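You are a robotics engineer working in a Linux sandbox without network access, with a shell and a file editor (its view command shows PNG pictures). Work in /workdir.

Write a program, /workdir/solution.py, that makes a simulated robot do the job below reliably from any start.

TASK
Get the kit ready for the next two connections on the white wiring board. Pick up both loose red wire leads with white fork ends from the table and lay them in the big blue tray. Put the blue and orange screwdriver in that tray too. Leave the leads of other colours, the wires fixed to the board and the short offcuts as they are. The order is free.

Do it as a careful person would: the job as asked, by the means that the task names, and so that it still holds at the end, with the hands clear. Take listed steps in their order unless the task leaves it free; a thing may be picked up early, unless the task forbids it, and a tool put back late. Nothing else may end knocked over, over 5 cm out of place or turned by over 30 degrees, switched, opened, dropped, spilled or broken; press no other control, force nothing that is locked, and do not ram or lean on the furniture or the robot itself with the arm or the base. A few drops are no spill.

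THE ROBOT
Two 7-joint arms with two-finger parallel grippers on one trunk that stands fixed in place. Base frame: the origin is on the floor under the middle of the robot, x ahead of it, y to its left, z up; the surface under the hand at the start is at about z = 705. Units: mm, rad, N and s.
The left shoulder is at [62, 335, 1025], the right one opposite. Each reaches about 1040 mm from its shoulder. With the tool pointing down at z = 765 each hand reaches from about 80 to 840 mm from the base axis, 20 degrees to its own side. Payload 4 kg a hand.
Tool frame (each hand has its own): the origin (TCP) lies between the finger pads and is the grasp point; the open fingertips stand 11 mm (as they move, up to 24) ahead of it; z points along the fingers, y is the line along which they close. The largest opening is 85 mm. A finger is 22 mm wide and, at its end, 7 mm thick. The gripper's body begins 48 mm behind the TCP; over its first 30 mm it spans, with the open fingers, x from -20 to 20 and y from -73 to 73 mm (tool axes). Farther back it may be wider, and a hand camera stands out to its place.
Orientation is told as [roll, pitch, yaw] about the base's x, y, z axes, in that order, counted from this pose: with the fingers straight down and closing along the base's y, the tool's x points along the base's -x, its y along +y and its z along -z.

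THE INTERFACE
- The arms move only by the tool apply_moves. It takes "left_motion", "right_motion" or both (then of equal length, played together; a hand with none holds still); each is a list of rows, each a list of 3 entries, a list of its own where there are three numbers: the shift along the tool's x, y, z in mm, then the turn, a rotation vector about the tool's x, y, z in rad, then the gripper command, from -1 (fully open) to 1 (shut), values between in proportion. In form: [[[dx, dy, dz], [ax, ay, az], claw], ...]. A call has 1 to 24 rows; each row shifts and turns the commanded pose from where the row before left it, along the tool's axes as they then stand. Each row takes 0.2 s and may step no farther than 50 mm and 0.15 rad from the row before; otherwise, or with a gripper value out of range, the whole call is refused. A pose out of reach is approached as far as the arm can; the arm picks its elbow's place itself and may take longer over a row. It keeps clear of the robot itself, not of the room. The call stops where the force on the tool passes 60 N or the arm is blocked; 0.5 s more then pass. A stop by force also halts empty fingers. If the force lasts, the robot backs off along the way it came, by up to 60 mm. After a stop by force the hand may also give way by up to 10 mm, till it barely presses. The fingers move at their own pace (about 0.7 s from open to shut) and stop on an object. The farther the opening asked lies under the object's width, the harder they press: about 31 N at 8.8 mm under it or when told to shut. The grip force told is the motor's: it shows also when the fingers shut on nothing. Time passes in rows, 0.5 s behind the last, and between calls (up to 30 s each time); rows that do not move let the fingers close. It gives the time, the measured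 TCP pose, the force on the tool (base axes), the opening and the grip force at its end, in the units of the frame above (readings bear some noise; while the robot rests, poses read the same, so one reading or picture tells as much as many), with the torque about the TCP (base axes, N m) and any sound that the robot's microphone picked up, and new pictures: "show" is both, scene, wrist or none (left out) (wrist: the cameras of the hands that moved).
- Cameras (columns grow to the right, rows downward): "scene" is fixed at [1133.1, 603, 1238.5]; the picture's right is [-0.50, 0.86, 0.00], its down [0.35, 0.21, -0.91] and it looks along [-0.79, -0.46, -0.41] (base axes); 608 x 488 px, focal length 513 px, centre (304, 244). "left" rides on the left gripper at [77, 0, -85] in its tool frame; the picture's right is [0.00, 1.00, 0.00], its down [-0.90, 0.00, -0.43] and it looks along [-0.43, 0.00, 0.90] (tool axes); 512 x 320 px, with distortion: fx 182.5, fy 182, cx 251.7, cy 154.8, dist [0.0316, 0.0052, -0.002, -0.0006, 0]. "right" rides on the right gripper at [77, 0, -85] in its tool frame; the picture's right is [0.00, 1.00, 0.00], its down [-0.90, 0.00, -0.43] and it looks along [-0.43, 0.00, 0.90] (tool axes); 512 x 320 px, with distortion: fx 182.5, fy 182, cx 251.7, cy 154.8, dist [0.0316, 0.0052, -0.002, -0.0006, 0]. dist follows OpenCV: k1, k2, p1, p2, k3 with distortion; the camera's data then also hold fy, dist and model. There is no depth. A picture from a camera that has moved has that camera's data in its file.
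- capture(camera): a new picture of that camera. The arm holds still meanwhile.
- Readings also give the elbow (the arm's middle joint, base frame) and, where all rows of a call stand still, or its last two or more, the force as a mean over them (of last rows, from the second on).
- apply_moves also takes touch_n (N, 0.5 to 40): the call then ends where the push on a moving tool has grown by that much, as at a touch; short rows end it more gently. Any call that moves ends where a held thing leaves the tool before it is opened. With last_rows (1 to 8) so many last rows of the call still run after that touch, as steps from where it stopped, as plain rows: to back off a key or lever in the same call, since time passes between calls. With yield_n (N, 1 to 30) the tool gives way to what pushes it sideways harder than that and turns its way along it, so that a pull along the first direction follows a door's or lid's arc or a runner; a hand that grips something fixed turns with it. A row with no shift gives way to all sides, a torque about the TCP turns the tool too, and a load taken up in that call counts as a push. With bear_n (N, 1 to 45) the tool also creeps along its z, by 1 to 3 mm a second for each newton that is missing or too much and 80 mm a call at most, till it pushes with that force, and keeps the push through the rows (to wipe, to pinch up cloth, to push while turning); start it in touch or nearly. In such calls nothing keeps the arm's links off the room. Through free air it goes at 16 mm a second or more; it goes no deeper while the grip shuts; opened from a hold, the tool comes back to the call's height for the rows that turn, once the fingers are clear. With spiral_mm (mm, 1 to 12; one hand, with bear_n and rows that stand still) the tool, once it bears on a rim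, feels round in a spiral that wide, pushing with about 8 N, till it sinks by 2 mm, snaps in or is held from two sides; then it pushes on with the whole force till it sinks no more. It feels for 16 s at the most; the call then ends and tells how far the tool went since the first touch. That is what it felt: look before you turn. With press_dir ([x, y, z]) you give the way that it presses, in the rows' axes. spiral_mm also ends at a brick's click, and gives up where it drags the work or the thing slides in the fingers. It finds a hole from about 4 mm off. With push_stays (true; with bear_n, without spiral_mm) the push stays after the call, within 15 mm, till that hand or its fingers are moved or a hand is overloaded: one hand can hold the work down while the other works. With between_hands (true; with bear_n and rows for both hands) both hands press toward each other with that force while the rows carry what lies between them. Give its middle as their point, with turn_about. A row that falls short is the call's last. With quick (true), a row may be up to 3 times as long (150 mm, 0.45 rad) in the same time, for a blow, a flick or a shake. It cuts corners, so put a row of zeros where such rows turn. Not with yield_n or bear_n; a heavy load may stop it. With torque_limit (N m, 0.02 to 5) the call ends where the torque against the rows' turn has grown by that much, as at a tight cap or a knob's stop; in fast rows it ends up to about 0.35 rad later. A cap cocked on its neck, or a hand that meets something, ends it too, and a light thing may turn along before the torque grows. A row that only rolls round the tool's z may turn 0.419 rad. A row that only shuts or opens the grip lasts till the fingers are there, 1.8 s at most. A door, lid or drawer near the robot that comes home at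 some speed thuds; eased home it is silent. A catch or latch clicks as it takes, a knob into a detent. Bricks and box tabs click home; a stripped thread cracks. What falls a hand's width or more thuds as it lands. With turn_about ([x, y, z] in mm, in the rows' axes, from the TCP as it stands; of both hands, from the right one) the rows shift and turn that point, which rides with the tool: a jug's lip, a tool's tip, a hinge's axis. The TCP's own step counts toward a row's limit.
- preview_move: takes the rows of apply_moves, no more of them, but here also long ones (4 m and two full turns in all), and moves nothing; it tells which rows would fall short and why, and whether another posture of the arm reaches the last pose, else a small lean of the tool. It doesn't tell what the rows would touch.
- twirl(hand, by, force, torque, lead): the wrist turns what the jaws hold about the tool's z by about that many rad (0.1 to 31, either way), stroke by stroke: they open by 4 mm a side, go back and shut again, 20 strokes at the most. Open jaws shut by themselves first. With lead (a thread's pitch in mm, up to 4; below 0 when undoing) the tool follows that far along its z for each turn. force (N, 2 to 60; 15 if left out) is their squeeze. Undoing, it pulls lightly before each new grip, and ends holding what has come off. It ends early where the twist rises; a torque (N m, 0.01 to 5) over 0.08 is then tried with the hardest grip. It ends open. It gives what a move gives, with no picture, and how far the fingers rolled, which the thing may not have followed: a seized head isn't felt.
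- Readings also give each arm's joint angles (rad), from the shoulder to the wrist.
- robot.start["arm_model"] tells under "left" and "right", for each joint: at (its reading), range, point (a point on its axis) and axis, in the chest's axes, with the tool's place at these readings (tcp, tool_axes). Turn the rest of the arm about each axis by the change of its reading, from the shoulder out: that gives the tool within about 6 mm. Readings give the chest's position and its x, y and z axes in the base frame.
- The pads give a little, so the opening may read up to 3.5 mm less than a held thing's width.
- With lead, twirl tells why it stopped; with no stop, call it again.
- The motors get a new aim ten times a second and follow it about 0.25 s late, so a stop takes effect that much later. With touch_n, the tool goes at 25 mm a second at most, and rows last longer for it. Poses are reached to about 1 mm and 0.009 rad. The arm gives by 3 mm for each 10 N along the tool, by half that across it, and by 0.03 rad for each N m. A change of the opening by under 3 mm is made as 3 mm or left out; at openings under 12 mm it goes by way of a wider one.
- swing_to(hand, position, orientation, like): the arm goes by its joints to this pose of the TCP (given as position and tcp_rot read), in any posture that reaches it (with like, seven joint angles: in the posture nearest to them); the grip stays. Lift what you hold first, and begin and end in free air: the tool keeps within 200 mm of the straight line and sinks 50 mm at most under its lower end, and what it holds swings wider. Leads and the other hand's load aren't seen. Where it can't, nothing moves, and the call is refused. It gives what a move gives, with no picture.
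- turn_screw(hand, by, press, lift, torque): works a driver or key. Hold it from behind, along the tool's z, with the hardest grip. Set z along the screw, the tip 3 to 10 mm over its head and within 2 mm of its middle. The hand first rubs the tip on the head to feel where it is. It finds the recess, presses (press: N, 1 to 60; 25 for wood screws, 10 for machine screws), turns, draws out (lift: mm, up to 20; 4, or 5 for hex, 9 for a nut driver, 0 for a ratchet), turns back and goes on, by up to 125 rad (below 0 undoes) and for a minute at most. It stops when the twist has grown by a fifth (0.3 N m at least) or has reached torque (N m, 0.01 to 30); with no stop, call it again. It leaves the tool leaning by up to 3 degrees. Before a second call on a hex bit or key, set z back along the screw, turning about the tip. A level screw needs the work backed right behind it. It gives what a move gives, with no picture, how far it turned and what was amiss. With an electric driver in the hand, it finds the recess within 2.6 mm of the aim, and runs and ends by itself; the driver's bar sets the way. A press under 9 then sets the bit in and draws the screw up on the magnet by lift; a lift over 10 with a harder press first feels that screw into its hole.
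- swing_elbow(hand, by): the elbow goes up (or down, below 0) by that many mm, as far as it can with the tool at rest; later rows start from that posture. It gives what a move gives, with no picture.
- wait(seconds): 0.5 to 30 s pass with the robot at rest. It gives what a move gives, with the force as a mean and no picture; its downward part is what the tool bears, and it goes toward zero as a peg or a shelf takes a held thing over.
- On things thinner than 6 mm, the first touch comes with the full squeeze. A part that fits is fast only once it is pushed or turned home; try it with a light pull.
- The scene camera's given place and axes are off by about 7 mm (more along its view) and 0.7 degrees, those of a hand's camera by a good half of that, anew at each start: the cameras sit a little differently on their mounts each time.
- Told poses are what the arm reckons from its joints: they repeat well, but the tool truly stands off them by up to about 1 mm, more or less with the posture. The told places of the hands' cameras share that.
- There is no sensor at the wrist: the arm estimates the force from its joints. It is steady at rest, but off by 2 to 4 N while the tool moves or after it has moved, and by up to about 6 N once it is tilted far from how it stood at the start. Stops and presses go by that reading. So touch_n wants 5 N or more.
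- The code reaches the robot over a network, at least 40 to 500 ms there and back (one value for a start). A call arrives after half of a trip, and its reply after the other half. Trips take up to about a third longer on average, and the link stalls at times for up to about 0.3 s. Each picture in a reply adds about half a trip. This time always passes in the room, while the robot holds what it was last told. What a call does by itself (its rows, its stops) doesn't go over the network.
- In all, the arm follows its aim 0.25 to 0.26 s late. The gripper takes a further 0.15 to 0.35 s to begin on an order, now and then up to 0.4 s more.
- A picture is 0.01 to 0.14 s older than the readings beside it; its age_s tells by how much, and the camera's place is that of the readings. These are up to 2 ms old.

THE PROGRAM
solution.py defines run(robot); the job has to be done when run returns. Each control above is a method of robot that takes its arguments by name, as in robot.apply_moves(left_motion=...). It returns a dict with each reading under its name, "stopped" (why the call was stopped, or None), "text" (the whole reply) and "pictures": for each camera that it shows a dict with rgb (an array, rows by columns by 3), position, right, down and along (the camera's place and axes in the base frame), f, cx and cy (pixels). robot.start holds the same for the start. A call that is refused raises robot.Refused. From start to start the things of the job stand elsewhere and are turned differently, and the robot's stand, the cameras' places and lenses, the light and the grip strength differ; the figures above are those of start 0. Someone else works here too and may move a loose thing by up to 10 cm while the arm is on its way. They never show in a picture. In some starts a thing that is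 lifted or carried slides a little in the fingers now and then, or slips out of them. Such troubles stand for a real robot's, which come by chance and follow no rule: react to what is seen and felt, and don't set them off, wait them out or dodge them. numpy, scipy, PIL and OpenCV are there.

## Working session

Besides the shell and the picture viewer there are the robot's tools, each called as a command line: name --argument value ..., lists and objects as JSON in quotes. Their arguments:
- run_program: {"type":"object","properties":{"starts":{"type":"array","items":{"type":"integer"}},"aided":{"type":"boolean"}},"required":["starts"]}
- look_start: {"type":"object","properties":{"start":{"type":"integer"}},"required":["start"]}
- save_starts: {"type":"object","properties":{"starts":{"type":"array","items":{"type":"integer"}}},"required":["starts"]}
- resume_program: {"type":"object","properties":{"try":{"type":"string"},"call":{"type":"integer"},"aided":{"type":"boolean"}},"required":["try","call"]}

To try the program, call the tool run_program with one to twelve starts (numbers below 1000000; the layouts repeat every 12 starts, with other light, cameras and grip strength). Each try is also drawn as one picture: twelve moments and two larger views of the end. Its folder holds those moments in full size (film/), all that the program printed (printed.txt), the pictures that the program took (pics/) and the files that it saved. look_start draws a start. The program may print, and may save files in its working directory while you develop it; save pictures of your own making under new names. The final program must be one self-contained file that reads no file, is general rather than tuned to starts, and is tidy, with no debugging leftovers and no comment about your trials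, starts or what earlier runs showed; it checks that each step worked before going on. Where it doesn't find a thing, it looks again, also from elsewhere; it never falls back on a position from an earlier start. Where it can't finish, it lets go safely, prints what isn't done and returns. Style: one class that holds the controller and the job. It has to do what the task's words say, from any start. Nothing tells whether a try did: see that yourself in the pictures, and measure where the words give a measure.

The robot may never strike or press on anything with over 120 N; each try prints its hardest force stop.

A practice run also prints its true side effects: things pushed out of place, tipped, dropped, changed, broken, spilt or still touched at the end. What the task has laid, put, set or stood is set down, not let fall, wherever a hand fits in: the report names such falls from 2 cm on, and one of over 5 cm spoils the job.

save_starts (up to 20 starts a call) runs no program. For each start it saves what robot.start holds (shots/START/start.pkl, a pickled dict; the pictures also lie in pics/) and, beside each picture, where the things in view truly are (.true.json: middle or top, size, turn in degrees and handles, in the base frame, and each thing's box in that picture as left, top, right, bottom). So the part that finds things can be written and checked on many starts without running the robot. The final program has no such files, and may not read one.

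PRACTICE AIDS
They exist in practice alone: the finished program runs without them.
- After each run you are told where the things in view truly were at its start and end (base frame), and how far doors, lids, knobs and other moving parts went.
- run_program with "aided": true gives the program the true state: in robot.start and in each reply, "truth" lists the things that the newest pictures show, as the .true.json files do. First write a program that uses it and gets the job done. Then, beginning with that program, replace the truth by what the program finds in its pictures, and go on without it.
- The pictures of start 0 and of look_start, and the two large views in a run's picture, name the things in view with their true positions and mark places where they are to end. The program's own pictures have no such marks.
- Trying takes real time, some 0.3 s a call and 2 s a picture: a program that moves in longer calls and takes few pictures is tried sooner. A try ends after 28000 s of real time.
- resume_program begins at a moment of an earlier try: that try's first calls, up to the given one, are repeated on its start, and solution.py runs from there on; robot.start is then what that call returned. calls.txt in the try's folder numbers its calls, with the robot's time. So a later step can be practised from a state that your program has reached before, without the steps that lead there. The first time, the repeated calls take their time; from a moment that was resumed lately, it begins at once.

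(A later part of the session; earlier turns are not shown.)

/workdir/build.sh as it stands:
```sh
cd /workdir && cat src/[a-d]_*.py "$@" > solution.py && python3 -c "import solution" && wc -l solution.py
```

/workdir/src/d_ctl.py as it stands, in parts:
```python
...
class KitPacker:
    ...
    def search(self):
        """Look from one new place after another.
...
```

run_program --starts '[204000,317209,425006,538803,641200,750005,863406,972007,120008,35409,58810,999011]'

```text
start 204000: the program ran to its end; ended at 210 s after 85 calls; force stops 0; side effects: none; picture: runs/014_start204000/film.png
truly, at the start (base frame, mm): fork lead middle [649.0, 108.0, 709.0], turned 110.0 degrees; lead tray middle [407.0, -83.0, 720.0], turned 157.0 degrees; fork lead middle [372.0, 556.0, 708.0], turned -129.0 degrees; cross-head screwdriver middle [467.0, -303.0, 719.0], turned -165.0 degrees; right brass pad middle [601.0, 366.0, 749.0], slid to 0.0 (shut 0.0, open 0.0); plug-in relay middle [735.0, -133.0, 767.0], turned 90.0 degrees; board wire middle [733.0, -81.0, 770.0], turned 90.0 degrees; left brass pad middle [601.0, 410.0, 749.0], slid to 0.0 (shut 0.0, open 0.0); long clear terminal cover middle [717.0, -256.0, 750.0], turned 90.0 degrees; blue wire length middle [752.0, -171.0, 767.0], turned to -0.0 degrees (shut 0.0, open 110.0); yellow wire length middle [751.0, -113.0, 771.0], turned to -0.0 degrees (shut 0.0, open 110.0); black wire length middle [755.0, -166.0, 761.0], turned to -0.0 degrees (shut 0.0, open 110.0); fourth rear relay base middle [735.0, -190.0, 738.0], slid to -0.0 (shut 0.0, open 0.0); fifth rear relay base middle [735.0, -160.0, 738.0], slid to -0.0 (shut 0.0, open 0.0); test button middle [641.0, 407.0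, 752.0], slid to -0.0 (shut 0.0, open 3.0); black wire length middle [753.0, -96.0, 762.0], turned to -0.0 degrees (shut 0.0, open 110.0)
truly, at the end (base frame, mm): fork lead middle [479.0, -56.0, 710.0], turned 29.0 degrees; lead tray middle [407.0, -83.0, 720.0], turned 157.0 degrees; fork lead middle [337.0, -25.0, 710.0], turned -99.0 degrees; cross-head screwdriver middle [399.0, -126.0, 722.0], turned 158.0 degrees; tester dial middle [601.0, 504.0, 757.0], turned to 0.0 degrees (shut 0.0, open 80.0); plug-in relay middle [596.0, 600.0, 718.0], turned 98.0 degrees; tester relay base middle [635.0, 452.0, 760.0], slid to 0.0 (shut 0.0, open 0.0); nine volt battery middle [671.0, 502.0, 773.0], turned 90.0 degrees; plug-in relay middle [634.0, 602.0, 718.0], turned 99.0 degrees; left brass pad middle [601.0, 410.0, 749.0], slid to 0.0 (shut 0.0, open 0.0); nine volt battery middle [606.0, 707.0, 715.0], turned 94.0 degrees; battery holder middle [671.0, 502.0, 753.0], slid to 0.0 (shut 0.0, open 0.0); spares tray middle [635.0, 650.0, 717.0], turned 90.0 degrees; relay tester middle [635.0, 440.0, 726.0], turned 90.0 degrees; test button middle [641.0, 407.0, 752.0], slid to -0.0 (shut 0.0, open 3.0); right brass pad middle [601.0, 366.0, 749.0], slid to 0.0 (shut 0.0, open 0.0)
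truly, parts that move: right brass pad slides from 0 (shut) to 0 (open) mm: 0 at the start, 0 to 0 on the way, 0 at the end; left brass pad slides from 0 (shut) to 0 (open) mm: 0 at the start, 0 to 0 on the way, 0 at the end; blue wire length turns from 0 (shut) to 110 (open) degrees: -0 at the start, -0 to -0 on the way, 0 at the end; yellow wire length turns from 0 (shut) to 110 (open) degrees: -0 at the start, -0 to -0 on the way, 0 at the end; black wire length turns from 0 (shut) to 110 (open) degrees: -0 at the start, -0 to -0 on the way, -0 at the end; fourth rear relay base slides from 0 (shut) to 0 (open) mm: -0 at the start, -0 to -0 on the way, -0 at the end; fifth rear relay base slides from 0 (shut) to 0 (open) mm: -0 at the start, -0 to -0 on the way, -0 at the end; test button slides from 0 (shut) to 3 (open) mm: -0 at the start, -0 to -0 on the way, -0 at the end
Both red leads and the screwdriver lie in the tray.

start 317209: the program ran to its end; ended at 191 s after 85 calls; force stops 0; side effects: none; picture: runs/014_start317209/film.png
truly, at the start (base frame, mm): lead tray middle [328.0, -34.0, 720.0], turned 80.0 degrees; fork lead middle [355.0, 213.0, 708.0], turned -24.0 degrees; cross-head screwdriver middle [402.0, -323.0, 719.0], turned -57.0 degrees; right brass pad middle [601.0, 366.0, 749.0], slid to 0.0 (shut 0.0, open 0.0); red wire length middle [379.0, 241.0, 708.0], turned to -0.0 degrees (shut 0.0, open 110.0); red wire length middle [637.0, 98.0, 709.0], turned to 0.1 degrees (shut 0.0, open 110.0); red wire length middle [367.0, 271.0, 710.0], turned to 0.0 degrees (shut 0.0, open 110.0); blue wire length middle [693.0, 184.0, 707.0], turned to 0.0 degrees (shut 0.0, open 110.0); long clear terminal cover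 middle [717.0, -256.0, 750.0], turned 90.0 degrees; red wire length middle [323.0, 207.0, 707.0], turned to 0.0 degrees (shut 0.0, open 110.0); left brass pad middle [601.0, 410.0, 749.0], slid to 0.0 (shut 0.0, open 0.0); red wire length middle [680.0, 85.0, 710.0], turned to 0.0 degrees (shut 0.0, open 110.0); plug-in relay middle [735.0, -321.0, 767.0], turned 90.0 degrees; test button middle [641.0, 407.0, 752.0], slid to -0.0 (shut 0.0, open 3.0); plug-in relay middle [735.0, -133.0, 767.0], turned 90.0 degrees; black wire length middle [704.0, 122.0, 707.0], turned to 0.0 degrees (shut 0.0, open 110.0)
truly, at the end (base frame, mm): fork lead middle [294.0, 74.0, 711.0], turned 74.0 degrees; lead tray middle [328.0, -34.0, 720.0], turned 80.0 degrees; fork lead middle [274.0, -88.0, 710.0], turned -166.0 degrees; cross-head screwdriver middle [369.0, -49.0, 721.0], turned 80.0 degrees; tester dial middle [601.0, 504.0, 757.0], turned to 0.0 degrees (shut 0.0, open 80.0); tester relay base middle [635.0, 452.0, 760.0], slid to 0.0 (shut 0.0, open 0.0); nine volt battery middle [671.0, 502.0, 773.0], turned 90.0 degrees; plug-in relay middle [634.0, 602.0, 718.0], turned 99.0 degrees; left brass pad middle [601.0, 410.0, 749.0], slid to 0.0 (shut 0.0, open 0.0); nine volt battery middle [606.0, 707.0, 715.0], turned 94.0 degrees; battery holder middle [671.0, 502.0, 753.0], slid to 0.0 (shut 0.0, open 0.0); spares tray middle [635.0, 650.0, 717.0], turned 90.0 degrees; relay tester middle [635.0, 440.0, 726.0], turned 90.0 degrees; test button middle [641.0, 407.0, 752.0], slid to -0.0 (shut 0.0, open 3.0); right brass pad middle [601.0, 366.0, 749.0], slid to 0.0 (shut 0.0, open 0.0); scorched relay middle [677.0, 677.0, 718.0], turned 98.0 degrees
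truly, parts that move: right brass pad slides from 0 (shut) to 0 (open) mm: 0 at the start, 0 to 0 on the way, 0 at the end; red wire length turns from 0 (shut) to 110 (open) degrees: -0 at the start, -0.2 to -0 on the way, -0.2 at the end; red wire length turns from 0 (shut) to 110 (open) degrees: 0.1 at the start, 0.1 to 0.1 on the way, 0.1 at the end; red wire length turns from 0 (shut) to 110 (open) degrees: 0 at the start, 0 to 0 on the way, 0 at the end; blue wire length turns from 0 (shut) to 110 (open) degrees: 0 at the start, 0 to 0 on the way, 0 at the end; red wire length turns from 0 (shut) to 110 (open) degrees: 0 at the start, 0 to 0 on the way, 0 at the end; left brass pad slides from 0 (shut) to 0 (open) mm: 0 at the start, 0 to 0 on the way, 0 at the end; red wire length turns from 0 (shut) to 110 (open) degrees: 0 at the start, 0 to 0 on the way, 0 at the end
Both red leads and the screwdriver lie in the tray.

start 425006: the program ran to its end; ended at 205 s after 92 calls; force stops 0; side effects: none; picture: runs/014_start425006/film.png
truly, at the start (base frame, mm): lead tray middle [413.0, -258.0, 720.0], turned 176.0 degrees; fork lead middle [477.0, 400.0, 708.0], turned 143.0 degrees; cross-head screwdriver middle [438.0, -422.0, 719.0], turned -180.0 degrees; plug-in relay middle [735.0, -271.0, 767.0], turned 90.0 degrees; red wire length middle [548.0, 33.0, 709.0], turned to 0.1 degrees (shut 0.0, open 110.0); long clear terminal cover middle [717.0, -205.0, 750.0], turned 90.0 degrees; plug-in relay middle [735.0, -318.0, 767.0], turned 90.0 degrees; board wire middle [756.0, -159.0, 766.0], turned 90.0 degrees; board wire middle [759.0, -215.0, 757.0], turned 90.0 degrees; third rear relay base middle [735.0, -271.0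, 739.0], slid to -0.0 (shut 0.0, open 0.0); second rear relay base middle [735.0, -294.0, 739.0], slid to -0.0 (shut 0.0, open 0.0); red wire length middle [602.0, 12.0, 711.0], turned to 0.0 degrees (shut 0.0, open 110.0); board wire middle [767.0, -208.0, 760.0], turned 90.0 degrees; red wire length middle [452.0, 347.0, 710.0], turned to 0.0 degrees (shut 0.0, open 110.0); plug-in relay middle [735.0, -83.0, 767.0], turned 90.0 degrees; blue wire length middle [752.0, -121.0, 767.0], turned to -0.0 degrees (shut 0.0, open 110.0)
truly, at the end (base frame, mm): fork lead middle [484.0, -204.0, 710.0], turned 70.0 degrees; lead tray middle [413.0, -258.0, 720.0], turned 176.0 degrees; fork lead middle [341.0, -192.0, 710.0], turned 140.0 degrees; cross-head screwdriver middle [420.0, -301.0, 721.0], turned 176.0 degrees; left brass pad middle [601.0, 460.0, 749.0], slid to 0.0 (shut 0.0, open 0.0); tester relay base middle [635.0, 502.0, 760.0], slid to 0.0 (shut 0.0, open 0.0); nine volt battery middle [671.0, 552.0, 773.0], turned 90.0 degrees; right brass pad middle [601.0, 416.0, 749.0], slid to 0.0 (shut 0.0, open 0.0); relay tester middle [635.0, 490.0, 726.0], turned 90.0 degrees; spares tray middle [635.0, 700.0, 717.0], turned 90.0 degrees; scrap tray middle [625.0, 845.0, 719.0], turned 90.0 degrees
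truly, parts that move: red wire length turns from 0 (shut) to 110 (open) degrees: 0.1 at the start, 0.1 to 0.1 on the way, 0.1 at the end; third rear relay base slides from 0 (shut) to 0 (open) mm: -0 at the start, -0 to -0 on the way, -0 at the end; second rear relay base slides from 0 (shut) to 0 (open) mm: -0 at the start, -0 to -0 on the way, -0 at the end; red wire length turns from 0 (shut) to 110 (open) degrees: 0 at the start, 0 to 0 on the way, 0 at the end; red wire length turns from 0 (shut) to 110 (open) degrees: 0 at the start, 0 to 0 on the way, 0 at the end; blue wire length turns from 0 (shut) to 110 (open) degrees: -0 at the start, -0 to -0 on the way, 0 at the end; red wire length turns from 0 (shut) to 110 (open) degrees: -0 at the start, -0 to -0 on the way, -0 at the end; red wire length turns from 0 (shut) to 110 (open) degrees: 0 at the start, 0 to 0 on the way, 0 at the end
Both red leads and the screwdriver lie in the tray.

start 538803: the program ran to its end; ended at 162 s after 82 calls; force stops 0; side effects: none; picture: runs/014_start538803/film.png
truly, at the start (base frame, mm): fork lead middle [689.0, 243.0, 709.0], turned 93.0 degrees; lead tray middle [495.0, 0.0, 720.0], turned -86.0 degrees; fork lead middle [355.0, 194.0, 708.0], turned -25.0 degrees; cross-head screwdriver middle [490.0, -312.0, 719.0], turned -50.0 degrees; right brass pad middle [601.0, 416.0, 749.0], slid to 0.0 (shut 0.0, open 0.0); left brass pad middle [601.0, 460.0, 749.0], slid to 0.0 (shut 0.0, open 0.0); test button middle [641.0, 457.0, 752.0], slid to -0.0 (shut 0.0, open 3.0); tester relay base middle [635.0, 502.0, 760.0], slid to 0.0 (shut 0.0, open 0.0); relay tester middle [635.0, 490.0, 726.0], turned 90.0 degrees; nine volt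 battery middle [671.0, 552.0, 773.0], turned 90.0 degrees; tester dial middle [601.0, 554.0, 757.0], turned to 0.0 degrees (shut 0.0, open 80.0); blue wire length middle [693.0, 234.0, 707.0], turned to 0.2 degrees (shut 0.0, open 110.0); battery holder middle [671.0, 552.0, 753.0], slid to 0.0 (shut 0.0, open 0.0); red wire length middle [679.0, 215.0, 709.0], turned to -0.0 degrees (shut 0.0, open 110.0); red wire length middle [715.0, 243.0, 710.0], turned to -0.0 degrees (shut 0.0, open 110.0); plug-in relay middle [735.0, -83.0, 767.0], turned 90.0 degrees
truly, at the end (base frame, mm): fork lead middle [513.0, -61.0, 710.0], turned 88.0 degrees; lead tray middle [495.0, 0.0, 720.0], turned -87.0 degrees; fork lead middle [498.0, 67.0, 710.0], turned -73.0 degrees; cross-head screwdriver middle [453.0, -10.0, 722.0], turned 94.0 degrees; left brass pad middle [601.0, 460.0, 749.0], slid to 0.0 (shut 0.0, open 0.0); tester relay base middle [635.0, 502.0, 760.0], slid to 0.0 (shut 0.0, open 0.0); nine volt battery middle [671.0, 552.0, 773.0], turned 90.0 degrees; right brass pad middle [601.0, 416.0, 749.0], slid to 0.0 (shut 0.0, open 0.0); test button middle [641.0, 457.0, 752.0], slid to -0.0 (shut 0.0, open 3.0); relay tester middle [635.0, 490.0, 726.0], turned 90.0 degrees; spares tray middle [635.0, 700.0, 717.0], turned 90.0 degrees; scrap tray middle [625.0, 845.0, 719.0], turned 90.0 degrees
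truly, parts that move: right brass pad slides from 0 (shut) to 0 (open) mm: 0 at the start, 0 to 0 on the way, 0 at the end; left brass pad slides from 0 (shut) to 0 (open) mm: 0 at the start, 0 to 0 on the way, 0 at the end; test button slides from 0 (shut) to 3 (open) mm: -0 at the start, -0 to -0 on the way, -0 at the end; tester relay base slides from 0 (shut) to 0 (open) mm: 0 at the start, 0 to 0 on the way, 0 at the end; tester dial turns from 0 (shut) to 80 (open) degrees: 0 at the start, 0 to 0 on the way, 0 at the end; blue wire length turns from 0 (shut) to 110 (open) degrees: 0.2 at the start, -0 to 0.2 on the way, 0.2 at the end; battery holder slides from 0 (shut) to 0 (open) mm: 0 at the start, 0 to 0 on the way, 0 at the end; red wire length turns from 0 (shut) to 110 (open) degrees: -0 at the start, -0 to -0 on the way, -0 at the end
Both red leads and the screwdriver lie in the tray.

start 641200: the program ran to its end; ended at 175 s after 85 calls; force stops 0; side effects: none; picture: runs/014_start641200/film.png
truly, at the start (base frame, mm): fork lead middle [705.0, 82.0, 709.0], turned -155.0 degrees; lead tray middle [547.0, -121.0, 720.0], turned -77.0 degrees; fork lead middle [395.0, 409.0, 708.0], turned 120.0 degrees; cross-head screwdriver middle [368.0, -437.0, 719.0], turned -86.0 degrees; plug-in relay middle [785.0, -183.0, 767.0], turned 90.0 degrees; long clear terminal cover middle [767.0, -305.0, 750.0], turned 90.0 degrees; blue wire length middle [803.0, -221.0, 767.0], turned to -0.0 degrees (shut 0.0, open 110.0); board wire middle [806.0, -259.0, 766.0], turned 90.0 degrees; board wire middle [783.0, -131.0, 770.0], turned 90.0 degrees; black wire length middle [805.0, -216.0, 761.0], turned to -0.0 degrees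 (shut 0.0, open 110.0); yellow wire length middle [801.0, -162.0, 771.0], turned to -0.0 degrees (shut 0.0, open 110.0); fourth rear relay base middle [785.0, -239.0, 738.0], slid to -0.0 (shut 0.0, open 0.0); fifth rear relay base middle [785.0, -209.0, 738.0], slid to -0.0 (shut 0.0, open 0.0); short clear terminal cover middle [771.0, -127.0, 750.0], turned 90.0 degrees; board wire middle [805.0, -178.0, 759.0], turned 90.0 degrees; sixth rear relay base middle [785.0, -183.0, 739.0], slid to 0.0 (shut 0.0, open 0.0)
truly, at the end (base frame, mm): fork lead middle [544.0, -60.0, 711.0], turned -172.0 degrees; lead tray middle [547.0, -122.0, 720.0], turned -77.0 degrees; fork lead middle [612.0, -188.0, 710.0], turned 37.0 degrees; cross-head screwdriver middle [510.0, -148.0, 722.0], turned -77.0 degrees; nine volt battery middle [656.0, 657.0, 715.0], turned 94.0 degrees; spares tray middle [685.0, 600.0, 717.0], turned 90.0 degrees; nine volt battery middle [721.0, 452.0, 773.0], turned 90.0 degrees; tester relay base middle [685.0, 402.0, 760.0], slid to 0.0 (shut 0.0, open 0.0); left brass pad middle [651.0, 360.0, 749.0], slid to 0.0 (shut 0.0, open 0.0); scrap tray middle [675.0, 745.0, 719.0], turned 90.0 degrees; relay tester middle [685.0, 390.0, 726.0], turned 90.0 degrees; test button middle [691.0, 357.0, 752.0], slid to -0.0 (shut 0.0, open 3.0); right brass pad middle [651.0, 316.0, 749.0], slid to 0.0 (shut 0.0, open 0.0)
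truly, parts that move: blue wire length turns from 0 (shut) to 110 (open) degrees: -0 at the start, -0 to 0.8 on the way, 0.8 at the end; black wire length turns from 0 (shut) to 110 (open) degrees: -0 at the start, -0 to 0.4 on the way, -0 at the end; yellow wire length turns from 0 (shut) to 110 (open) degrees: -0 at the start, -0 to -0 on the way, 0 at the end; fourth rear relay base slides from 0 (shut) to 0 (open) mm: -0 at the start, -0 to -0 on the way, -0 at the end; fifth rear relay base slides from 0 (shut) to 0 (open) mm: -0 at the start, -0 to -0 on the way, -0 at the end; sixth rear relay base slides from 0 (shut) to 0 (open) mm: 0 at the start, 0 to 0 on the way, 0 at the end; red wire length turns from 0 (shut) to 110 (open) degrees: -0 at the start, -0 to -0 on the way, -0 at the end; red wire length turns from 0 (shut) to 110 (open) degrees: 0 at the start, 0 to 0 on the way, 0 at the end
Both red leads and the screwdriver lie in the tray.

start 750005: the program ran to its end; ended at 175 s after 82 calls; force stops 0; side effects: none; picture: runs/014_start750005/film.png
truly, at the start (base frame, mm): fork lead middle [662.0, 246.0, 709.0], turned -86.0 degrees; lead tray middle [523.0, 46.0, 720.0], turned -97.0 degrees; fork lead middle [390.0, 476.0, 708.0], turned 66.0 degrees; cross-head screwdriver middle [420.0, -301.0, 719.0], turned -162.0 degrees; right brass pad middle [601.0, 416.0, 749.0], slid to 0.0 (shut 0.0, open 0.0); left brass pad middle [601.0, 460.0, 749.0], slid to 0.0 (shut 0.0, open 0.0); test button middle [641.0, 457.0, 752.0], slid to -0.0 (shut 0.0, open 3.0); tester relay base middle [635.0, 502.0, 760.0], slid to 0.0 (shut 0.0, open 0.0); tester dial middle [601.0, 554.0, 757.0], turned to 0.0 degrees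 (shut 0.0, open 80.0); red wire length middle [396.0, 444.0, 707.0], turned to 0.0 degrees (shut 0.0, open 110.0); relay tester middle [635.0, 490.0, 726.0], turned 90.0 degrees; red wire length middle [613.0, 272.0, 711.0], turned to 0.0 degrees (shut 0.0, open 110.0); red wire length middle [362.0, 500.0, 708.0], turned to -0.0 degrees (shut 0.0, open 110.0); plug-in relay middle [735.0, -83.0, 767.0], turned 90.0 degrees; red wire length middle [332.0, 488.0, 710.0], turned to 0.0 degrees (shut 0.0, open 110.0); red wire length middle [636.0, 245.0, 710.0], turned to 0.0 degrees (shut 0.0, open 110.0)
truly, at the end (base frame, mm): fork lead middle [589.0, 103.0, 710.0], turned -91.0 degrees; lead tray middle [521.0, 45.0, 720.0], turned -97.0 degrees; fork lead middle [568.0, -34.0, 709.0], turned 27.0 degrees; cross-head screwdriver middle [477.0, 35.0, 722.0], turned -97.0 degrees; left brass pad middle [601.0, 460.0, 749.0], slid to 0.0 (shut 0.0, open 0.0); tester relay base middle [635.0, 502.0, 760.0], slid to 0.0 (shut 0.0, open 0.0); nine volt battery middle [671.0, 552.0, 773.0], turned 90.0 degrees; right brass pad middle [601.0, 416.0, 749.0], slid to 0.0 (shut 0.0, open 0.0); relay tester middle [635.0, 490.0, 726.0], turned 90.0 degrees; spares tray middle [635.0, 700.0, 717.0], turned 90.0 degrees; scrap tray middle [625.0, 845.0, 719.0], turned 90.0 degrees
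truly, parts that move: right brass pad slides from 0 (shut) to 0 (open) mm: 0 at the start, 0 to 0 on the way, 0 at the end; left brass pad slides from 0 (shut) to 0 (open) mm: 0 at the start, 0 to 0 on the way, 0 at the end; test button slides from 0 (shut) to 3 (open) mm: -0 at the start, -0 to -0 on the way, -0 at the end; tester relay base slides from 0 (shut) to 0 (open) mm: 0 at the start, 0 to 0 on the way, 0 at the end; tester dial turns from 0 (shut) to 80 (open) degrees: 0 at the start, 0 to 0 on the way, 0 at the end; red wire length turns from 0 (shut) to 110 (open) degrees: 0 at the start, 0 to 0 on the way, 0 at the end; red wire length turns from 0 (shut) to 110 (open) degrees: 0 at the start, 0 to 0 on the way, 0 at the end; red wire length turns from 0 (shut) to 110 (open) degrees: -0 at the start, -0 to -0 on the way, -0 at the end
Both red leads and the screwdriver lie in the tray.

start 863406: the program ran to its end; ended at 169 s after 84 calls; force stops 0; side effects: none; picture: runs/014_start863406/film.png
truly, at the start (base frame, mm): fork lead middle [728.0, 237.0, 709.0], turned -144.0 degrees; lead tray middle [508.0, 22.0, 720.0], turned -110.0 degrees; fork lead middle [595.0, 315.0, 708.0], turned 61.0 degrees; cross-head screwdriver middle [468.0, -326.0, 719.0], turned -12.0 degrees; red wire length middle [538.0, 332.0, 710.0], turned to 0.0 degrees (shut 0.0, open 110.0); red wire length middle [598.0, 282.0, 707.0], turned to 0.0 degrees (shut 0.0, open 110.0); red wire length middle [569.0, 341.0, 708.0], turned to -0.0 degrees (shut 0.0, open 110.0); right brass pad middle [701.0, 366.0, 749.0], slid to 0.0 (shut 0.0, open 0.0); left brass pad middle [701.0, 410.0, 749.0], slid to 0.0 (shut 0.0, open 0.0); red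 wire length middle [713.0, 258.0, 710.0], turned to 0.0 degrees (shut 0.0, open 110.0); red wire length middle [724.0, 291.0, 711.0], turned to 0.0 degrees (shut 0.0, open 110.0); test button middle [741.0, 407.0, 752.0], slid to -0.0 (shut 0.0, open 3.0); plug-in relay middle [835.0, -133.0, 767.0], turned 90.0 degrees; long clear terminal cover middle [817.0, -255.0, 750.0], turned 90.0 degrees; red wire length middle [756.0, 244.0, 709.0], turned to 0.1 degrees (shut 0.0, open 110.0); board wire middle [833.0, -81.0, 770.0], turned 90.0 degrees
truly, at the end (base frame, mm): fork lead middle [484.0, 97.0, 710.0], turned 155.0 degrees; lead tray middle [508.0, 22.0, 720.0], turned -110.0 degrees; fork lead middle [467.0, -45.0, 710.0], turned 3.0 degrees; cross-head screwdriver middle [545.0, 2.0, 722.0], turned 70.0 degrees; left brass pad middle [701.0, 410.0, 749.0], slid to 0.0 (shut 0.0, open 0.0); tester relay base middle [735.0, 452.0, 760.0], slid to 0.0 (shut 0.0, open 0.0); nine volt battery middle [706.0, 707.0, 715.0], turned 94.0 degrees; nine volt battery middle [771.0, 502.0, 773.0], turned 90.0 degrees; spares tray middle [735.0, 650.0, 717.0], turned 90.0 degrees; right brass pad middle [701.0, 366.0, 749.0], slid to 0.0 (shut 0.0, open 0.0)
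truly, parts that move: red wire length turns from 0 (shut) to 110 (open) degrees: 0 at the start, 0 to 0 on the way, 0 at the end; red wire length turns from 0 (shut) to 110 (open) degrees: 0 at the start, 0 to 0 on the way, 0 at the end; red wire length turns from 0 (shut) to 110 (open) degrees: -0 at the start, -0 to -0 on the way, -0 at the end; right brass pad slides from 0 (shut) to 0 (open) mm: 0 at the start, 0 to 0 on the way, 0 at the end; left brass pad slides from 0 (shut) to 0 (open) mm: 0 at the start, 0 to 0 on the way, 0 at the end; red wire length turns from 0 (shut) to 110 (open) degrees: 0 at the start, 0 to 0 on the way, 0 at the end; red wire length turns from 0 (shut) to 110 (open) degrees: 0 at the start, 0 to 0 on the way, 0 at the end; test button slides from 0 (shut) to 3 (open) mm: -0 at the start, -0 to -0 on the way, -0 at the end
Both red leads and the screwdriver lie in the tray.

start 972007: the program ran to its end; ended at 191 s after 86 calls; force stops 0; side effects: none; picture: runs/014_start972007/film.png
truly, at the start (base frame, mm): lead tray middle [418.0, -15.0, 720.0], turned 73.0 degrees; fork lead middle [317.0, 559.0, 708.0], turned 162.0 degrees; cross-head screwdriver middle [609.0, -362.0, 719.0], turned -31.0 degrees; right brass pad middle [651.0, 366.0, 749.0], slid to 0.0 (shut 0.0, open 0.0); left brass pad middle [651.0, 410.0, 749.0], slid to 0.0 (shut 0.0, open 0.0); red wire length middle [588.0, -2.0, 711.0], turned to 0.0 degrees (shut 0.0, open 110.0); test button middle [691.0, 407.0, 752.0], slid to -0.0 (shut 0.0, open 3.0); red wire length middle [575.0, 54.0, 709.0], turned to 0.1 degrees (shut 0.0, open 110.0); tester relay base middle [685.0, 452.0, 760.0], slid to 0.0 (shut 0.0, open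 0.0); red wire length middle [610.0, 25.0, 710.0], turned to 0.0 degrees (shut 0.0, open 110.0); tester dial middle [651.0, 504.0, 757.0], turned to 0.0 degrees (shut 0.0, open 80.0); relay tester middle [685.0, 440.0, 726.0], turned 90.0 degrees; nine volt battery middle [721.0, 502.0, 773.0], turned 90.0 degrees; board wire middle [783.0, -81.0, 770.0], turned 90.0 degrees; red wire length middle [311.0, 500.0, 710.0], turned to 0.0 degrees (shut 0.0, open 110.0); plug-in relay middle [785.0, -133.0, 767.0], turned 90.0 degrees
truly, at the end (base frame, mm): fork lead middle [399.0, 97.0, 711.0], turned 66.0 degrees; lead tray middle [418.0, -15.0, 720.0], turned 73.0 degrees; fork lead middle [382.0, -84.0, 710.0], turned 7.0 degrees; cross-head screwdriver middle [456.0, -34.0, 721.0], turned 73.0 degrees; tester relay base middle [685.0, 452.0, 760.0], slid to 0.0 (shut 0.0, open 0.0); left brass pad middle [651.0, 410.0, 749.0], slid to 0.0 (shut 0.0, open 0.0); nine volt battery middle [656.0, 707.0, 715.0], turned 94.0 degrees; nine volt battery middle [721.0, 502.0, 773.0], turned 90.0 degrees; spares tray middle [685.0, 650.0, 717.0], turned 90.0 degrees; right brass pad middle [651.0, 366.0, 749.0], slid to 0.0 (shut 0.0, open 0.0); relay tester middle [685.0, 440.0, 726.0], turned 90.0 degrees; test button middle [691.0, 407.0, 752.0], slid to -0.0 (shut 0.0, open 3.0); scrap tray middle [675.0, 795.0, 719.0], turned 90.0 degrees
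truly, parts that move: right brass pad slides from 0 (shut) to 0 (open) mm: 0 at the start, 0 to 0 on the way, 0 at the end; left brass pad slides from 0 (shut) to 0 (open) mm: 0 at the start, 0 to 0 on the way, 0 at the end; red wire length turns from 0 (shut) to 110 (open) degrees: 0 at the start, 0 to 0 on the way, 0 at the end; test button slides from 0 (shut) to 3 (open) mm: -0 at the start, -0 to -0 on the way, -0 at the end; red wire length turns from 0 (shut) to 110 (open) degrees: 0.1 at the start, 0.1 to 0.1 on the way, 0.1 at the end; tester relay base slides from 0 (shut) to 0 (open) mm: 0 at the start, 0 to 0 on the way, 0 at the end; red wire length turns from 0 (shut) to 110 (open) degrees: 0 at the start, 0 to 0 on the way, 0 at the end; tester dial turns from 0 (shut) to 80 (open) degrees: 0 at the start, 0 to 0 on the way, 0 at the end
Both red leads and the screwdriver lie in the tray.

start 120008: the program ran to its end; ended at 184 s after 84 calls; force stops 0; side effects: none; picture: runs/014_start120008/film.png
truly, at the start (base frame, mm): fork lead middle [712.0, 127.0, 709.0], turned 122.0 degrees; lead tray middle [485.0, -41.0, 720.0], turned 163.0 degrees; fork lead middle [535.0, 492.0, 708.0], turned 16.0 degrees; cross-head screwdriver middle [418.0, -402.0, 719.0], turned 167.0 degrees; right brass pad middle [651.0, 416.0, 749.0], slid to 0.0 (shut 0.0, open 0.0); left brass pad middle [651.0, 460.0, 749.0], slid to 0.0 (shut 0.0, open 0.0); test button middle [691.0, 457.0, 752.0], slid to -0.0 (shut 0.0, open 3.0); red wire length middle [514.0, 466.0, 707.0], turned to 0.0 degrees (shut 0.0, open 110.0); tester relay base middle [685.0, 502.0, 760.0], slid to 0.0 (shut 0.0, open 0.0); long clear terminal cover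 middle [767.0, -206.0, 750.0], turned 90.0 degrees; plug-in relay middle [785.0, -271.0, 767.0], turned 90.0 degrees; plug-in relay middle [785.0, -83.0, 767.0], turned 90.0 degrees; tester dial middle [651.0, 554.0, 757.0], turned to 0.0 degrees (shut 0.0, open 80.0); relay tester middle [685.0, 490.0, 726.0], turned 90.0 degrees; red wire length middle [536.0, 529.0, 708.0], turned to -0.0 degrees (shut 0.0, open 110.0); board wire middle [806.0, -160.0, 766.0], turned 90.0 degrees
truly, at the end (base frame, mm): fork lead middle [548.0, -48.0, 710.0], turned 156.0 degrees; lead tray middle [485.0, -41.0, 720.0], turned 162.0 degrees; fork lead middle [412.0, -2.0, 710.0], turned -85.0 degrees; cross-head screwdriver middle [481.0, -85.0, 722.0], turned 162.0 degrees; tester dial middle [651.0, 554.0, 757.0], turned to 0.0 degrees (shut 0.0, open 80.0); left brass pad middle [651.0, 460.0, 749.0], slid to 0.0 (shut 0.0, open 0.0); tester relay base middle [685.0, 502.0, 760.0], slid to 0.0 (shut 0.0, open 0.0); nine volt battery middle [721.0, 552.0, 773.0], turned 90.0 degrees; right brass pad middle [651.0, 416.0, 749.0], slid to 0.0 (shut 0.0, open 0.0); test button middle [691.0, 457.0, 752.0], slid to -0.0 (shut 0.0, open 3.0); relay tester middle [685.0, 490.0, 726.0], turned 90.0 degrees; nine volt battery middle [656.0, 757.0, 715.0], turned 94.0 degrees; spares tray middle [685.0, 700.0, 717.0], turned 90.0 degrees
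truly, parts that move: right brass pad slides from 0 (shut) to 0 (open) mm: 0 at the start, 0 to 0 on the way, 0 at the end; left brass pad slides from 0 (shut) to 0 (open) mm: 0 at the start, 0 to 0 on the way, 0 at the end; test button slides from 0 (shut) to 3 (open) mm: -0 at the start, -0 to -0 on the way, -0 at the end; red wire length turns from 0 (shut) to 110 (open) degrees: 0 at the start, 0 to 0 on the way, 0 at the end; tester relay base slides from 0 (shut) to 0 (open) mm: 0 at the start, 0 to 0 on the way, 0 at the end; tester dial turns from 0 (shut) to 80 (open) degrees: 0 at the start, 0 to 0 on the way, 0 at the end; red wire length turns from 0 (shut) to 110 (open) degrees: -0 at the start, -0.8 to -0 on the way, -0.8 at the end; red wire length turns from 0 (shut) to 110 (open) degrees: 0 at the start, 0 to 0 on the way, 0 at the end
Both red leads and the screwdriver lie in the tray.

start 35409: the program ran to its end; ended at 173 s after 82 calls; force stops 0; side effects: none; picture: runs/014_start35409/film.png
truly, at the start (base frame, mm): lead tray middle [426.0, 70.0, 720.0], turned 104.0 degrees; fork lead middle [414.0, 519.0, 708.0], turned -160.0 degrees; cross-head screwdriver middle [398.0, -198.0, 719.0], turned -69.0 degrees; right brass pad middle [651.0, 366.0, 749.0], slid to 0.0 (shut 0.0, open 0.0); left brass pad middle [651.0, 410.0, 749.0], slid to 0.0 (shut 0.0, open 0.0); tester dial middle [651.0, 504.0, 757.0], turned to 0.0 degrees (shut 0.0, open 80.0); tester relay base middle [685.0, 452.0, 760.0], slid to 0.0 (shut 0.0, open 0.0); red wire length middle [445.0, 468.0, 710.0], turned to 0.0 degrees (shut 0.0, open 110.0); test button middle [691.0, 407.0, 752.0], slid to -0.0 (shut 0.0, open 3.0); red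 wire length middle [416.0, 482.0, 708.0], turned to -0.0 degrees (shut 0.0, open 110.0); nine volt battery middle [721.0, 502.0, 773.0], turned 90.0 degrees; relay tester middle [685.0, 440.0, 726.0], turned 90.0 degrees; red wire length middle [433.0, 546.0, 707.0], turned to 0.0 degrees (shut 0.0, open 110.0); battery holder middle [721.0, 502.0, 753.0], slid to 0.0 (shut 0.0, open 0.0); plug-in relay middle [646.0, 600.0, 718.0], turned 98.0 degrees; red wire length middle [555.0, 140.0, 709.0], turned to 0.1 degrees (shut 0.0, open 110.0)
truly, at the end (base frame, mm): fork lead middle [499.0, 16.0, 710.0], turned -1.0 degrees; lead tray middle [426.0, 70.0, 720.0], turned 104.0 degrees; fork lead middle [469.0, 157.0, 710.0], turned 68.0 degrees; cross-head screwdriver middle [390.0, 42.0, 721.0], turned -76.0 degrees; tester relay base middle [685.0, 452.0, 760.0], slid to 0.0 (shut 0.0, open 0.0); left brass pad middle [651.0, 410.0, 749.0], slid to 0.0 (shut 0.0, open 0.0); nine volt battery middle [656.0, 707.0, 715.0], turned 94.0 degrees; nine volt battery middle [721.0, 502.0, 773.0], turned 90.0 degrees; spares tray middle [685.0, 650.0, 717.0], turned 90.0 degrees; right brass pad middle [651.0, 366.0, 749.0], slid to 0.0 (shut 0.0, open 0.0); relay tester middle [685.0, 440.0, 726.0], turned 90.0 degrees; test button middle [691.0, 407.0, 752.0], slid to -0.0 (shut 0.0, open 3.0); scrap tray middle [675.0, 795.0, 719.0], turned 90.0 degrees
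truly, parts that move: right brass pad slides from 0 (shut) to 0 (open) mm: 0 at the start, 0 to 0 on the way, 0 at the end; left brass pad slides from 0 (shut) to 0 (open) mm: 0 at the start, 0 to 0 on the way, 0 at the end; tester dial turns from 0 (shut) to 80 (open) degrees: 0 at the start, 0 to 0 on the way, 0 at the end; tester relay base slides from 0 (shut) to 0 (open) mm: 0 at the start, 0 to 0 on the way, 0 at the end; red wire length turns from 0 (shut) to 110 (open) degrees: 0 at the start, 0 to 0 on the way, 0 at the end; test button slides from 0 (shut) to 3 (open) mm: -0 at the start, -0 to -0 on the way, -0 at the end; red wire length turns from 0 (shut) to 110 (open) degrees: -0 at the start, -0 to -0 on the way, -0 at the end; red wire length turns from 0 (shut) to 110 (open) degrees: 0 at the start, 0 to 0 on the way, 0 at the end
Both red leads and the screwdriver lie in the tray.

start 58810: the program ran to its end; ended at 187 s after 84 calls; force stops 0; side effects: none; picture: runs/014_start58810/film.png
truly, at the start (base frame, mm): fork lead middle [642.0, 74.0, 709.0], turned 57.0 degrees; lead tray middle [394.0, -94.0, 720.0], turned 91.0 degrees; fork lead middle [409.0, 285.0, 708.0], turned -19.0 degrees; cross-head screwdriver middle [393.0, -352.0, 719.0], turned -160.0 degrees; right brass pad middle [601.0, 366.0, 749.0], slid to 0.0 (shut 0.0, open 0.0); red wire length middle [430.0, 315.0, 708.0], turned to -0.0 degrees (shut 0.0, open 110.0); red wire length middle [377.0, 276.0, 707.0], turned to 0.0 degrees (shut 0.0, open 110.0); red wire length middle [416.0, 344.0, 710.0], turned to 0.0 degrees (shut 0.0, open 110.0); red wire length middle [618.0, 57.0, 709.0], turned to 0.1 degrees (shut 0.0, open 110.0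); left brass pad middle [601.0, 410.0, 749.0], slid to 0.0 (shut 0.0, open 0.0); blue wire length middle [693.0, 184.0, 707.0], turned to 0.0 degrees (shut 0.0, open 110.0); test button middle [641.0, 407.0, 752.0], slid to -0.0 (shut 0.0, open 3.0); red wire length middle [663.0, 59.0, 710.0], turned to 0.0 degrees (shut 0.0, open 110.0); black wire length middle [704.0, 122.0, 707.0], turned to 0.0 degrees (shut 0.0, open 110.0); long clear terminal cover middle [717.0, -256.0, 750.0], turned 90.0 degrees; plug-in relay middle [735.0, -321.0, 767.0], turned 90.0 degrees
truly, at the end (base frame, mm): fork lead middle [339.0, 6.0, 711.0], turned 85.0 degrees; lead tray middle [394.0, -94.0, 720.0], turned 91.0 degrees; fork lead middle [350.0, -152.0, 710.0], turned -165.0 degrees; cross-head screwdriver middle [436.0, -109.0, 722.0], turned -89.0 degrees; tester relay base middle [635.0, 452.0, 760.0], slid to 0.0 (shut 0.0, open 0.0); nine volt battery middle [671.0, 502.0, 773.0], turned 90.0 degrees; spares tray middle [635.0, 650.0, 717.0], turned 90.0 degrees; relay tester middle [635.0, 440.0, 726.0], turned 90.0 degrees; right brass pad middle [601.0, 366.0, 749.0], slid to 0.0 (shut 0.0, open 0.0); scrap tray middle [625.0, 795.0, 719.0], turned 90.0 degrees
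truly, parts that move: right brass pad slides from 0 (shut) to 0 (open) mm: 0 at the start, 0 to 0 on the way, 0 at the end; red wire length turns from 0 (shut) to 110 (open) degrees: -0 at the start, -0.9 to -0 on the way, -0.9 at the end; red wire length turns from 0 (shut) to 110 (open) degrees: 0 at the start, 0 to 0 on the way, 0 at the end; red wire length turns from 0 (shut) to 110 (open) degrees: 0 at the start, 0 to 0 on the way, 0 at the end; red wire length turns from 0 (shut) to 110 (open) degrees: 0.1 at the start, 0.1 to 0.1 on the way, 0.1 at the end; left brass pad slides from 0 (shut) to 0 (open) mm: 0 at the start, 0 to 0 on the way, 0 at the end; blue wire length turns from 0 (shut) to 110 (open) degrees: 0 at the start, 0 to 0 on the way, 0 at the end; test button slides from 0 (shut) to 3 (open) mm: -0 at the start, -0 to -0 on the way, -0 at the end
Both red leads and the screwdriver lie in the tray.

start 999011: the program ran to its end; ended at 176 s after 83 calls; force stops 0; side effects: none; picture: runs/014_start999011/film.png
truly, at the start (base frame, mm): lead tray middle [529.0, -77.0, 720.0], turned 155.0 degrees; fork lead middle [318.0, 214.0, 710.0], turned -49.0 degrees; cross-head screwdriver middle [375.0, -382.0, 719.0], turned 105.0 degrees; plug-in relay middle [646.0, 550.0, 718.0], turned 98.0 degrees; tester dial middle [651.0, 454.0, 757.0], turned to 0.0 degrees (shut 0.0, open 80.0); nine volt battery middle [656.0, 657.0, 715.0], turned 94.0 degrees; long clear terminal cover middle [767.0, -305.0, 750.0], turned 90.0 degrees; plug-in relay middle [683.0, 552.0, 718.0], turned 99.0 degrees; spares tray middle [685.0, 600.0, 717.0], turned 90.0 degrees; plug-in relay middle [785.0, -183.0, 767.0], turned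 90.0 degrees; plug-in relay middle [785.0, -371.0, 767.0], turned 90.0 degrees; scrap tray middle [675.0, 745.0, 719.0], turned 90.0 degrees; nine volt battery middle [721.0, 452.0, 773.0], turned 90.0 degrees; blue wire length middle [803.0, -221.0, 767.0], turned to -0.0 degrees (shut 0.0, open 110.0); board wire middle [783.0, -131.0, 770.0], turned 90.0 degrees; fourth rear relay base middle [785.0, -239.0, 738.0], slid to -0.0 (shut 0.0, open 0.0)
truly, at the end (base frame, mm): fork lead middle [624.0, -109.0, 711.0], turned -122.0 degrees; lead tray middle [529.0, -78.0, 720.0], turned 155.0 degrees; fork lead middle [466.0, -31.0, 710.0], turned -93.0 degrees; cross-head screwdriver middle [495.0, -115.0, 722.0], turned 155.0 degrees; tester dial middle [651.0, 454.0, 757.0], turned to 0.0 degrees (shut 0.0, open 80.0); plug-in relay middle [646.0, 550.0, 718.0], turned 98.0 degrees; nine volt battery middle [656.0, 657.0, 715.0], turned 94.0 degrees; plug-in relay middle [683.0, 552.0, 718.0], turned 99.0 degrees; spares tray middle [685.0, 600.0, 717.0], turned 90.0 degrees; nine volt battery middle [721.0, 452.0, 773.0], turned 90.0 degrees; tester relay base middle [685.0, 402.0, 760.0], slid to 0.0 (shut 0.0, open 0.0); left brass pad middle [651.0, 360.0, 749.0], slid to 0.0 (shut 0.0, open 0.0); scrap tray middle [675.0, 745.0, 719.0], turned 90.0 degrees; battery holder middle [721.0, 452.0, 753.0], slid to 0.0 (shut 0.0, open 0.0); plug-in relay middle [724.0, 548.0, 718.0], turned 99.0 degrees; scorched relay middle [726.0, 627.0, 718.0], turned 98.0 degrees
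truly, parts that move: tester dial turns from 0 (shut) to 80 (open) degrees: 0 at the start, 0 to 0 on the way, 0 at the end; blue wire length turns from 0 (shut) to 110 (open) degrees: -0 at the start, -0 to 0.4 on the way, 0.4 at the end; fourth rear relay base slides from 0 (shut) to 0 (open) mm: -0 at the start, -0 to -0 on the way, -0 at the end; tester relay base slides from 0 (shut) to 0 (open) mm: 0 at the start, 0 to 0 on the way, 0 at the end; left brass pad slides from 0 (shut) to 0 (open) mm: 0 at the start, 0 to 0 on the way, 0 at the end; fifth rear relay base slides from 0 (shut) to 0 (open) mm: -0 at the start, -0 to -0 on the way, -0 at the end; third rear relay base slides from 0 (shut) to 0 (open) mm: -0 at the start, -0 to -0 on the way, -0 at the end; sixth rear relay base slides from 0 (shut) to 0 (open) mm: 0 at the start, 0 to 0 on the way, 0 at the end
Both red leads and the screwdriver lie in the tray.
```

```bash
cd /workdir && cat > t11.py <<'E'
import re,sys,glob,numpy as np
for d in sorted(glob.glob(f'runs/{sys.argv[1]}*')):
    L=open(d+'/log.txt').read().split('\n'); out=[]; xy=None; n=0
    for l in L:
        m=re.search(r' inspect \[\w+,(\w+),\[([-\d.]+), ([-\d.]+)',l)
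        if m: xy=np.array([float(m[2]),float(m[3])]); n=0
        if ' look [' in l: n+=1
        m=re.search(r' pick \[\w+,\{\},\{kind=(\w+) .*?centre=\[([-\d.]+), ([-\d.]+)',l)
        if m and 'RAISED' not in l: out.append(f'{m[1][:4]} d{np.linalg.norm(xy-[float(m[2]),float(m[3])]):.0f} n{n}')
        m=re.search(r'shift_of .*-> \[([-\d.]+), ([-\d.]+)',l)
        if m and np.hypot(float(m[1]),float(m[2]))>2.5: out.append(f'sh({m[1]},{m[2]})')
        if 'RAISED' in l: out.append('RAISED')
        if 'tray_has_stayed' in l and 'False' in l: out.append('traymoved')
    T=np.array([eval(m) for m in re.findall(r'tip (\[[^]]*\])','\n'.join(L))])
    print(d[5:],out,'nearest tip to board wire',int(np.linalg.norm(T-[803,-221,767],axis=1).min()))
E
python3 t11.py 014
```

```text
014_start120008 ['scre d2 n1', 'lead d1 n1', 'lead d1 n1'] nearest tip to board wire 297
014_start204000 ['scre d2 n1', 'lead d2 n1', 'lead d1 n1'] nearest tip to board wire 298
014_start317209 ['scre d2 n1', 'lead d2 n1', 'lead d1 n1'] nearest tip to board wire 298
014_start35409 ['scre d4 n1', 'lead d4 n1', 'lead d2 n1'] nearest tip to board wire 298
014_start425006 ['scre d1 n1', 'lead d1 n1', 'lead d1 n1'] nearest tip to board wire 291
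014_start538803 ['scre d2 n1', 'lead d2 n1', 'lead d3 n1'] nearest tip to board wire 298
014_start58810 ['scre d1 n1', 'lead d1 n1', 'lead d1 n1'] nearest tip to board wire 290
014_start641200 ['scre d1 n1', 'lead d2 n1', 'lead d2 n1'] nearest tip to board wire 197
014_start750005 ['scre d2 n1', 'lead d1 n1', 'lead d1 n1'] nearest tip to board wire 297
014_start863406 ['scre d2 n1', 'lead d4 n1', 'lead d2 n1'] nearest tip to board wire 298
014_start972007 ['scre d0 n1', 'lead d3 n1', 'lead d1 n1'] nearest tip to board wire 261
014_start999011 ['scre d2 n1', 'lead d1 n1', 'lead d1 n1'] nearest tip to board wire 238
```

View /workdir/runs/014_start641200/film.png

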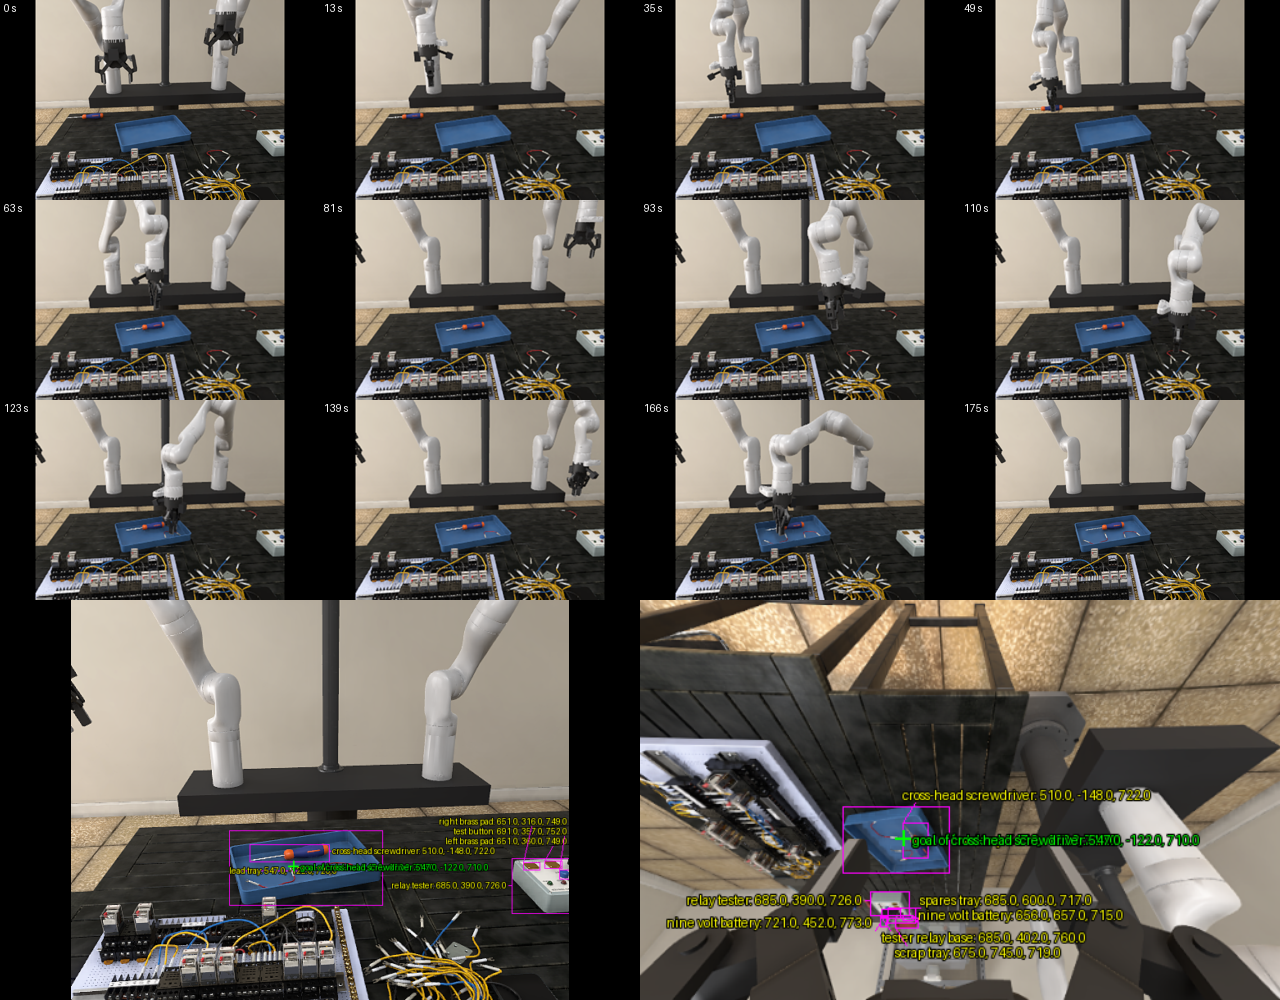

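```bash
cd /workdir && cat > solution.py <<'E'
def run(robot):
    for _ in range(6): robot.wait(seconds=30)
E
```

```text
(no output)
```

run_program --starts '[641200]' --aided true

```text
start 641200: the program ran to its end; ended at 183 s after 6 calls; force stops 0; side effects: none; picture: runs/015_start641200/film.png
truly, at the start (base frame, mm): fork lead middle [705.0, 82.0, 709.0], turned -155.0 degrees; lead tray middle [547.0, -121.0, 720.0], turned -77.0 degrees; fork lead middle [395.0, 409.0, 708.0], turned 120.0 degrees; cross-head screwdriver middle [368.0, -437.0, 719.0], turned -86.0 degrees; plug-in relay middle [785.0, -183.0, 767.0], turned 90.0 degrees; long clear terminal cover middle [767.0, -305.0, 750.0], turned 90.0 degrees; blue wire length middle [803.0, -221.0, 767.0], turned to -0.0 degrees (shut 0.0, open 110.0); board wire middle [806.0, -259.0, 766.0], turned 90.0 degrees; board wire middle [783.0, -131.0, 770.0], turned 90.0 degrees; black wire length middle [805.0, -216.0, 761.0], turned to -0.0 degrees (shut 0.0, open 110.0); yellow wire length middle [801.0, -162.0, 771.0], turned to -0.0 degrees (shut 0.0, open 110.0); fourth rear relay base middle [785.0, -239.0, 738.0], slid to -0.0 (shut 0.0, open 0.0); fifth rear relay base middle [785.0, -209.0, 738.0], slid to -0.0 (shut 0.0, open 0.0); short clear terminal cover middle [771.0, -127.0, 750.0], turned 90.0 degrees; board wire middle [805.0, -178.0, 759.0], turned 90.0 degrees; sixth rear relay base middle [785.0, -183.0, 739.0], slid to 0.0 (shut 0.0, open 0.0)
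truly, at the end (base frame, mm): fork lead middle [705.0, 82.0, 709.0], turned -155.0 degrees; lead tray middle [547.0, -121.0, 720.0], turned -77.0 degrees; fork lead middle [395.0, 409.0, 708.0], turned 120.0 degrees; cross-head screwdriver middle [368.0, -437.0, 719.0], turned -86.0 degrees; plug-in relay middle [785.0, -183.0, 767.0], turned 90.0 degrees; long clear terminal cover middle [767.0, -305.0, 750.0], turned 90.0 degrees; blue wire length middle [803.0, -221.0, 767.0], turned to -0.0 degrees (shut 0.0, open 110.0); board wire middle [806.0, -259.0, 766.0], turned 90.0 degrees; board wire middle [783.0, -131.0, 770.0], turned 90.0 degrees; black wire length middle [805.0, -216.0, 761.0], turned to -0.0 degrees (shut 0.0, open 110.0); yellow wire length middle [801.0, -162.0, 771.0], turned to -0.0 degrees (shut 0.0, open 110.0); fourth rear relay base middle [785.0, -239.0, 738.0], slid to -0.0 (shut 0.0, open 0.0); fifth rear relay base middle [785.0, -209.0, 738.0], slid to -0.0 (shut 0.0, open 0.0); short clear terminal cover middle [771.0, -127.0, 750.0], turned 90.0 degrees; board wire middle [805.0, -178.0, 759.0], turned 90.0 degrees; plug-in relay middle [785.0, -371.0, 767.0], turned 90.0 degrees
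truly, parts that move: blue wire length turns from 0 (shut) to 110 (open) degrees: -0 at the start, -0 to -0 on the way, -0 at the end; black wire length turns from 0 (shut) to 110 (open) degrees: -0 at the start, -0 to -0 on the way, -0 at the end; yellow wire length turns from 0 (shut) to 110 (open) degrees: -0 at the start, -0 to -0 on the way, -0 at the end; fourth rear relay base slides from 0 (shut) to 0 (open) mm: -0 at the start, -0 to -0 on the way, -0 at the end; fifth rear relay base slides from 0 (shut) to 0 (open) mm: -0 at the start, -0 to -0 on the way, -0 at the end; sixth rear relay base slides from 0 (shut) to 0 (open) mm: 0 at the start, 0 to 0 on the way, 0 at the end
```

```bash
cd /workdir && bash build.sh dbg.py
```

```text
1157 solution.py
```

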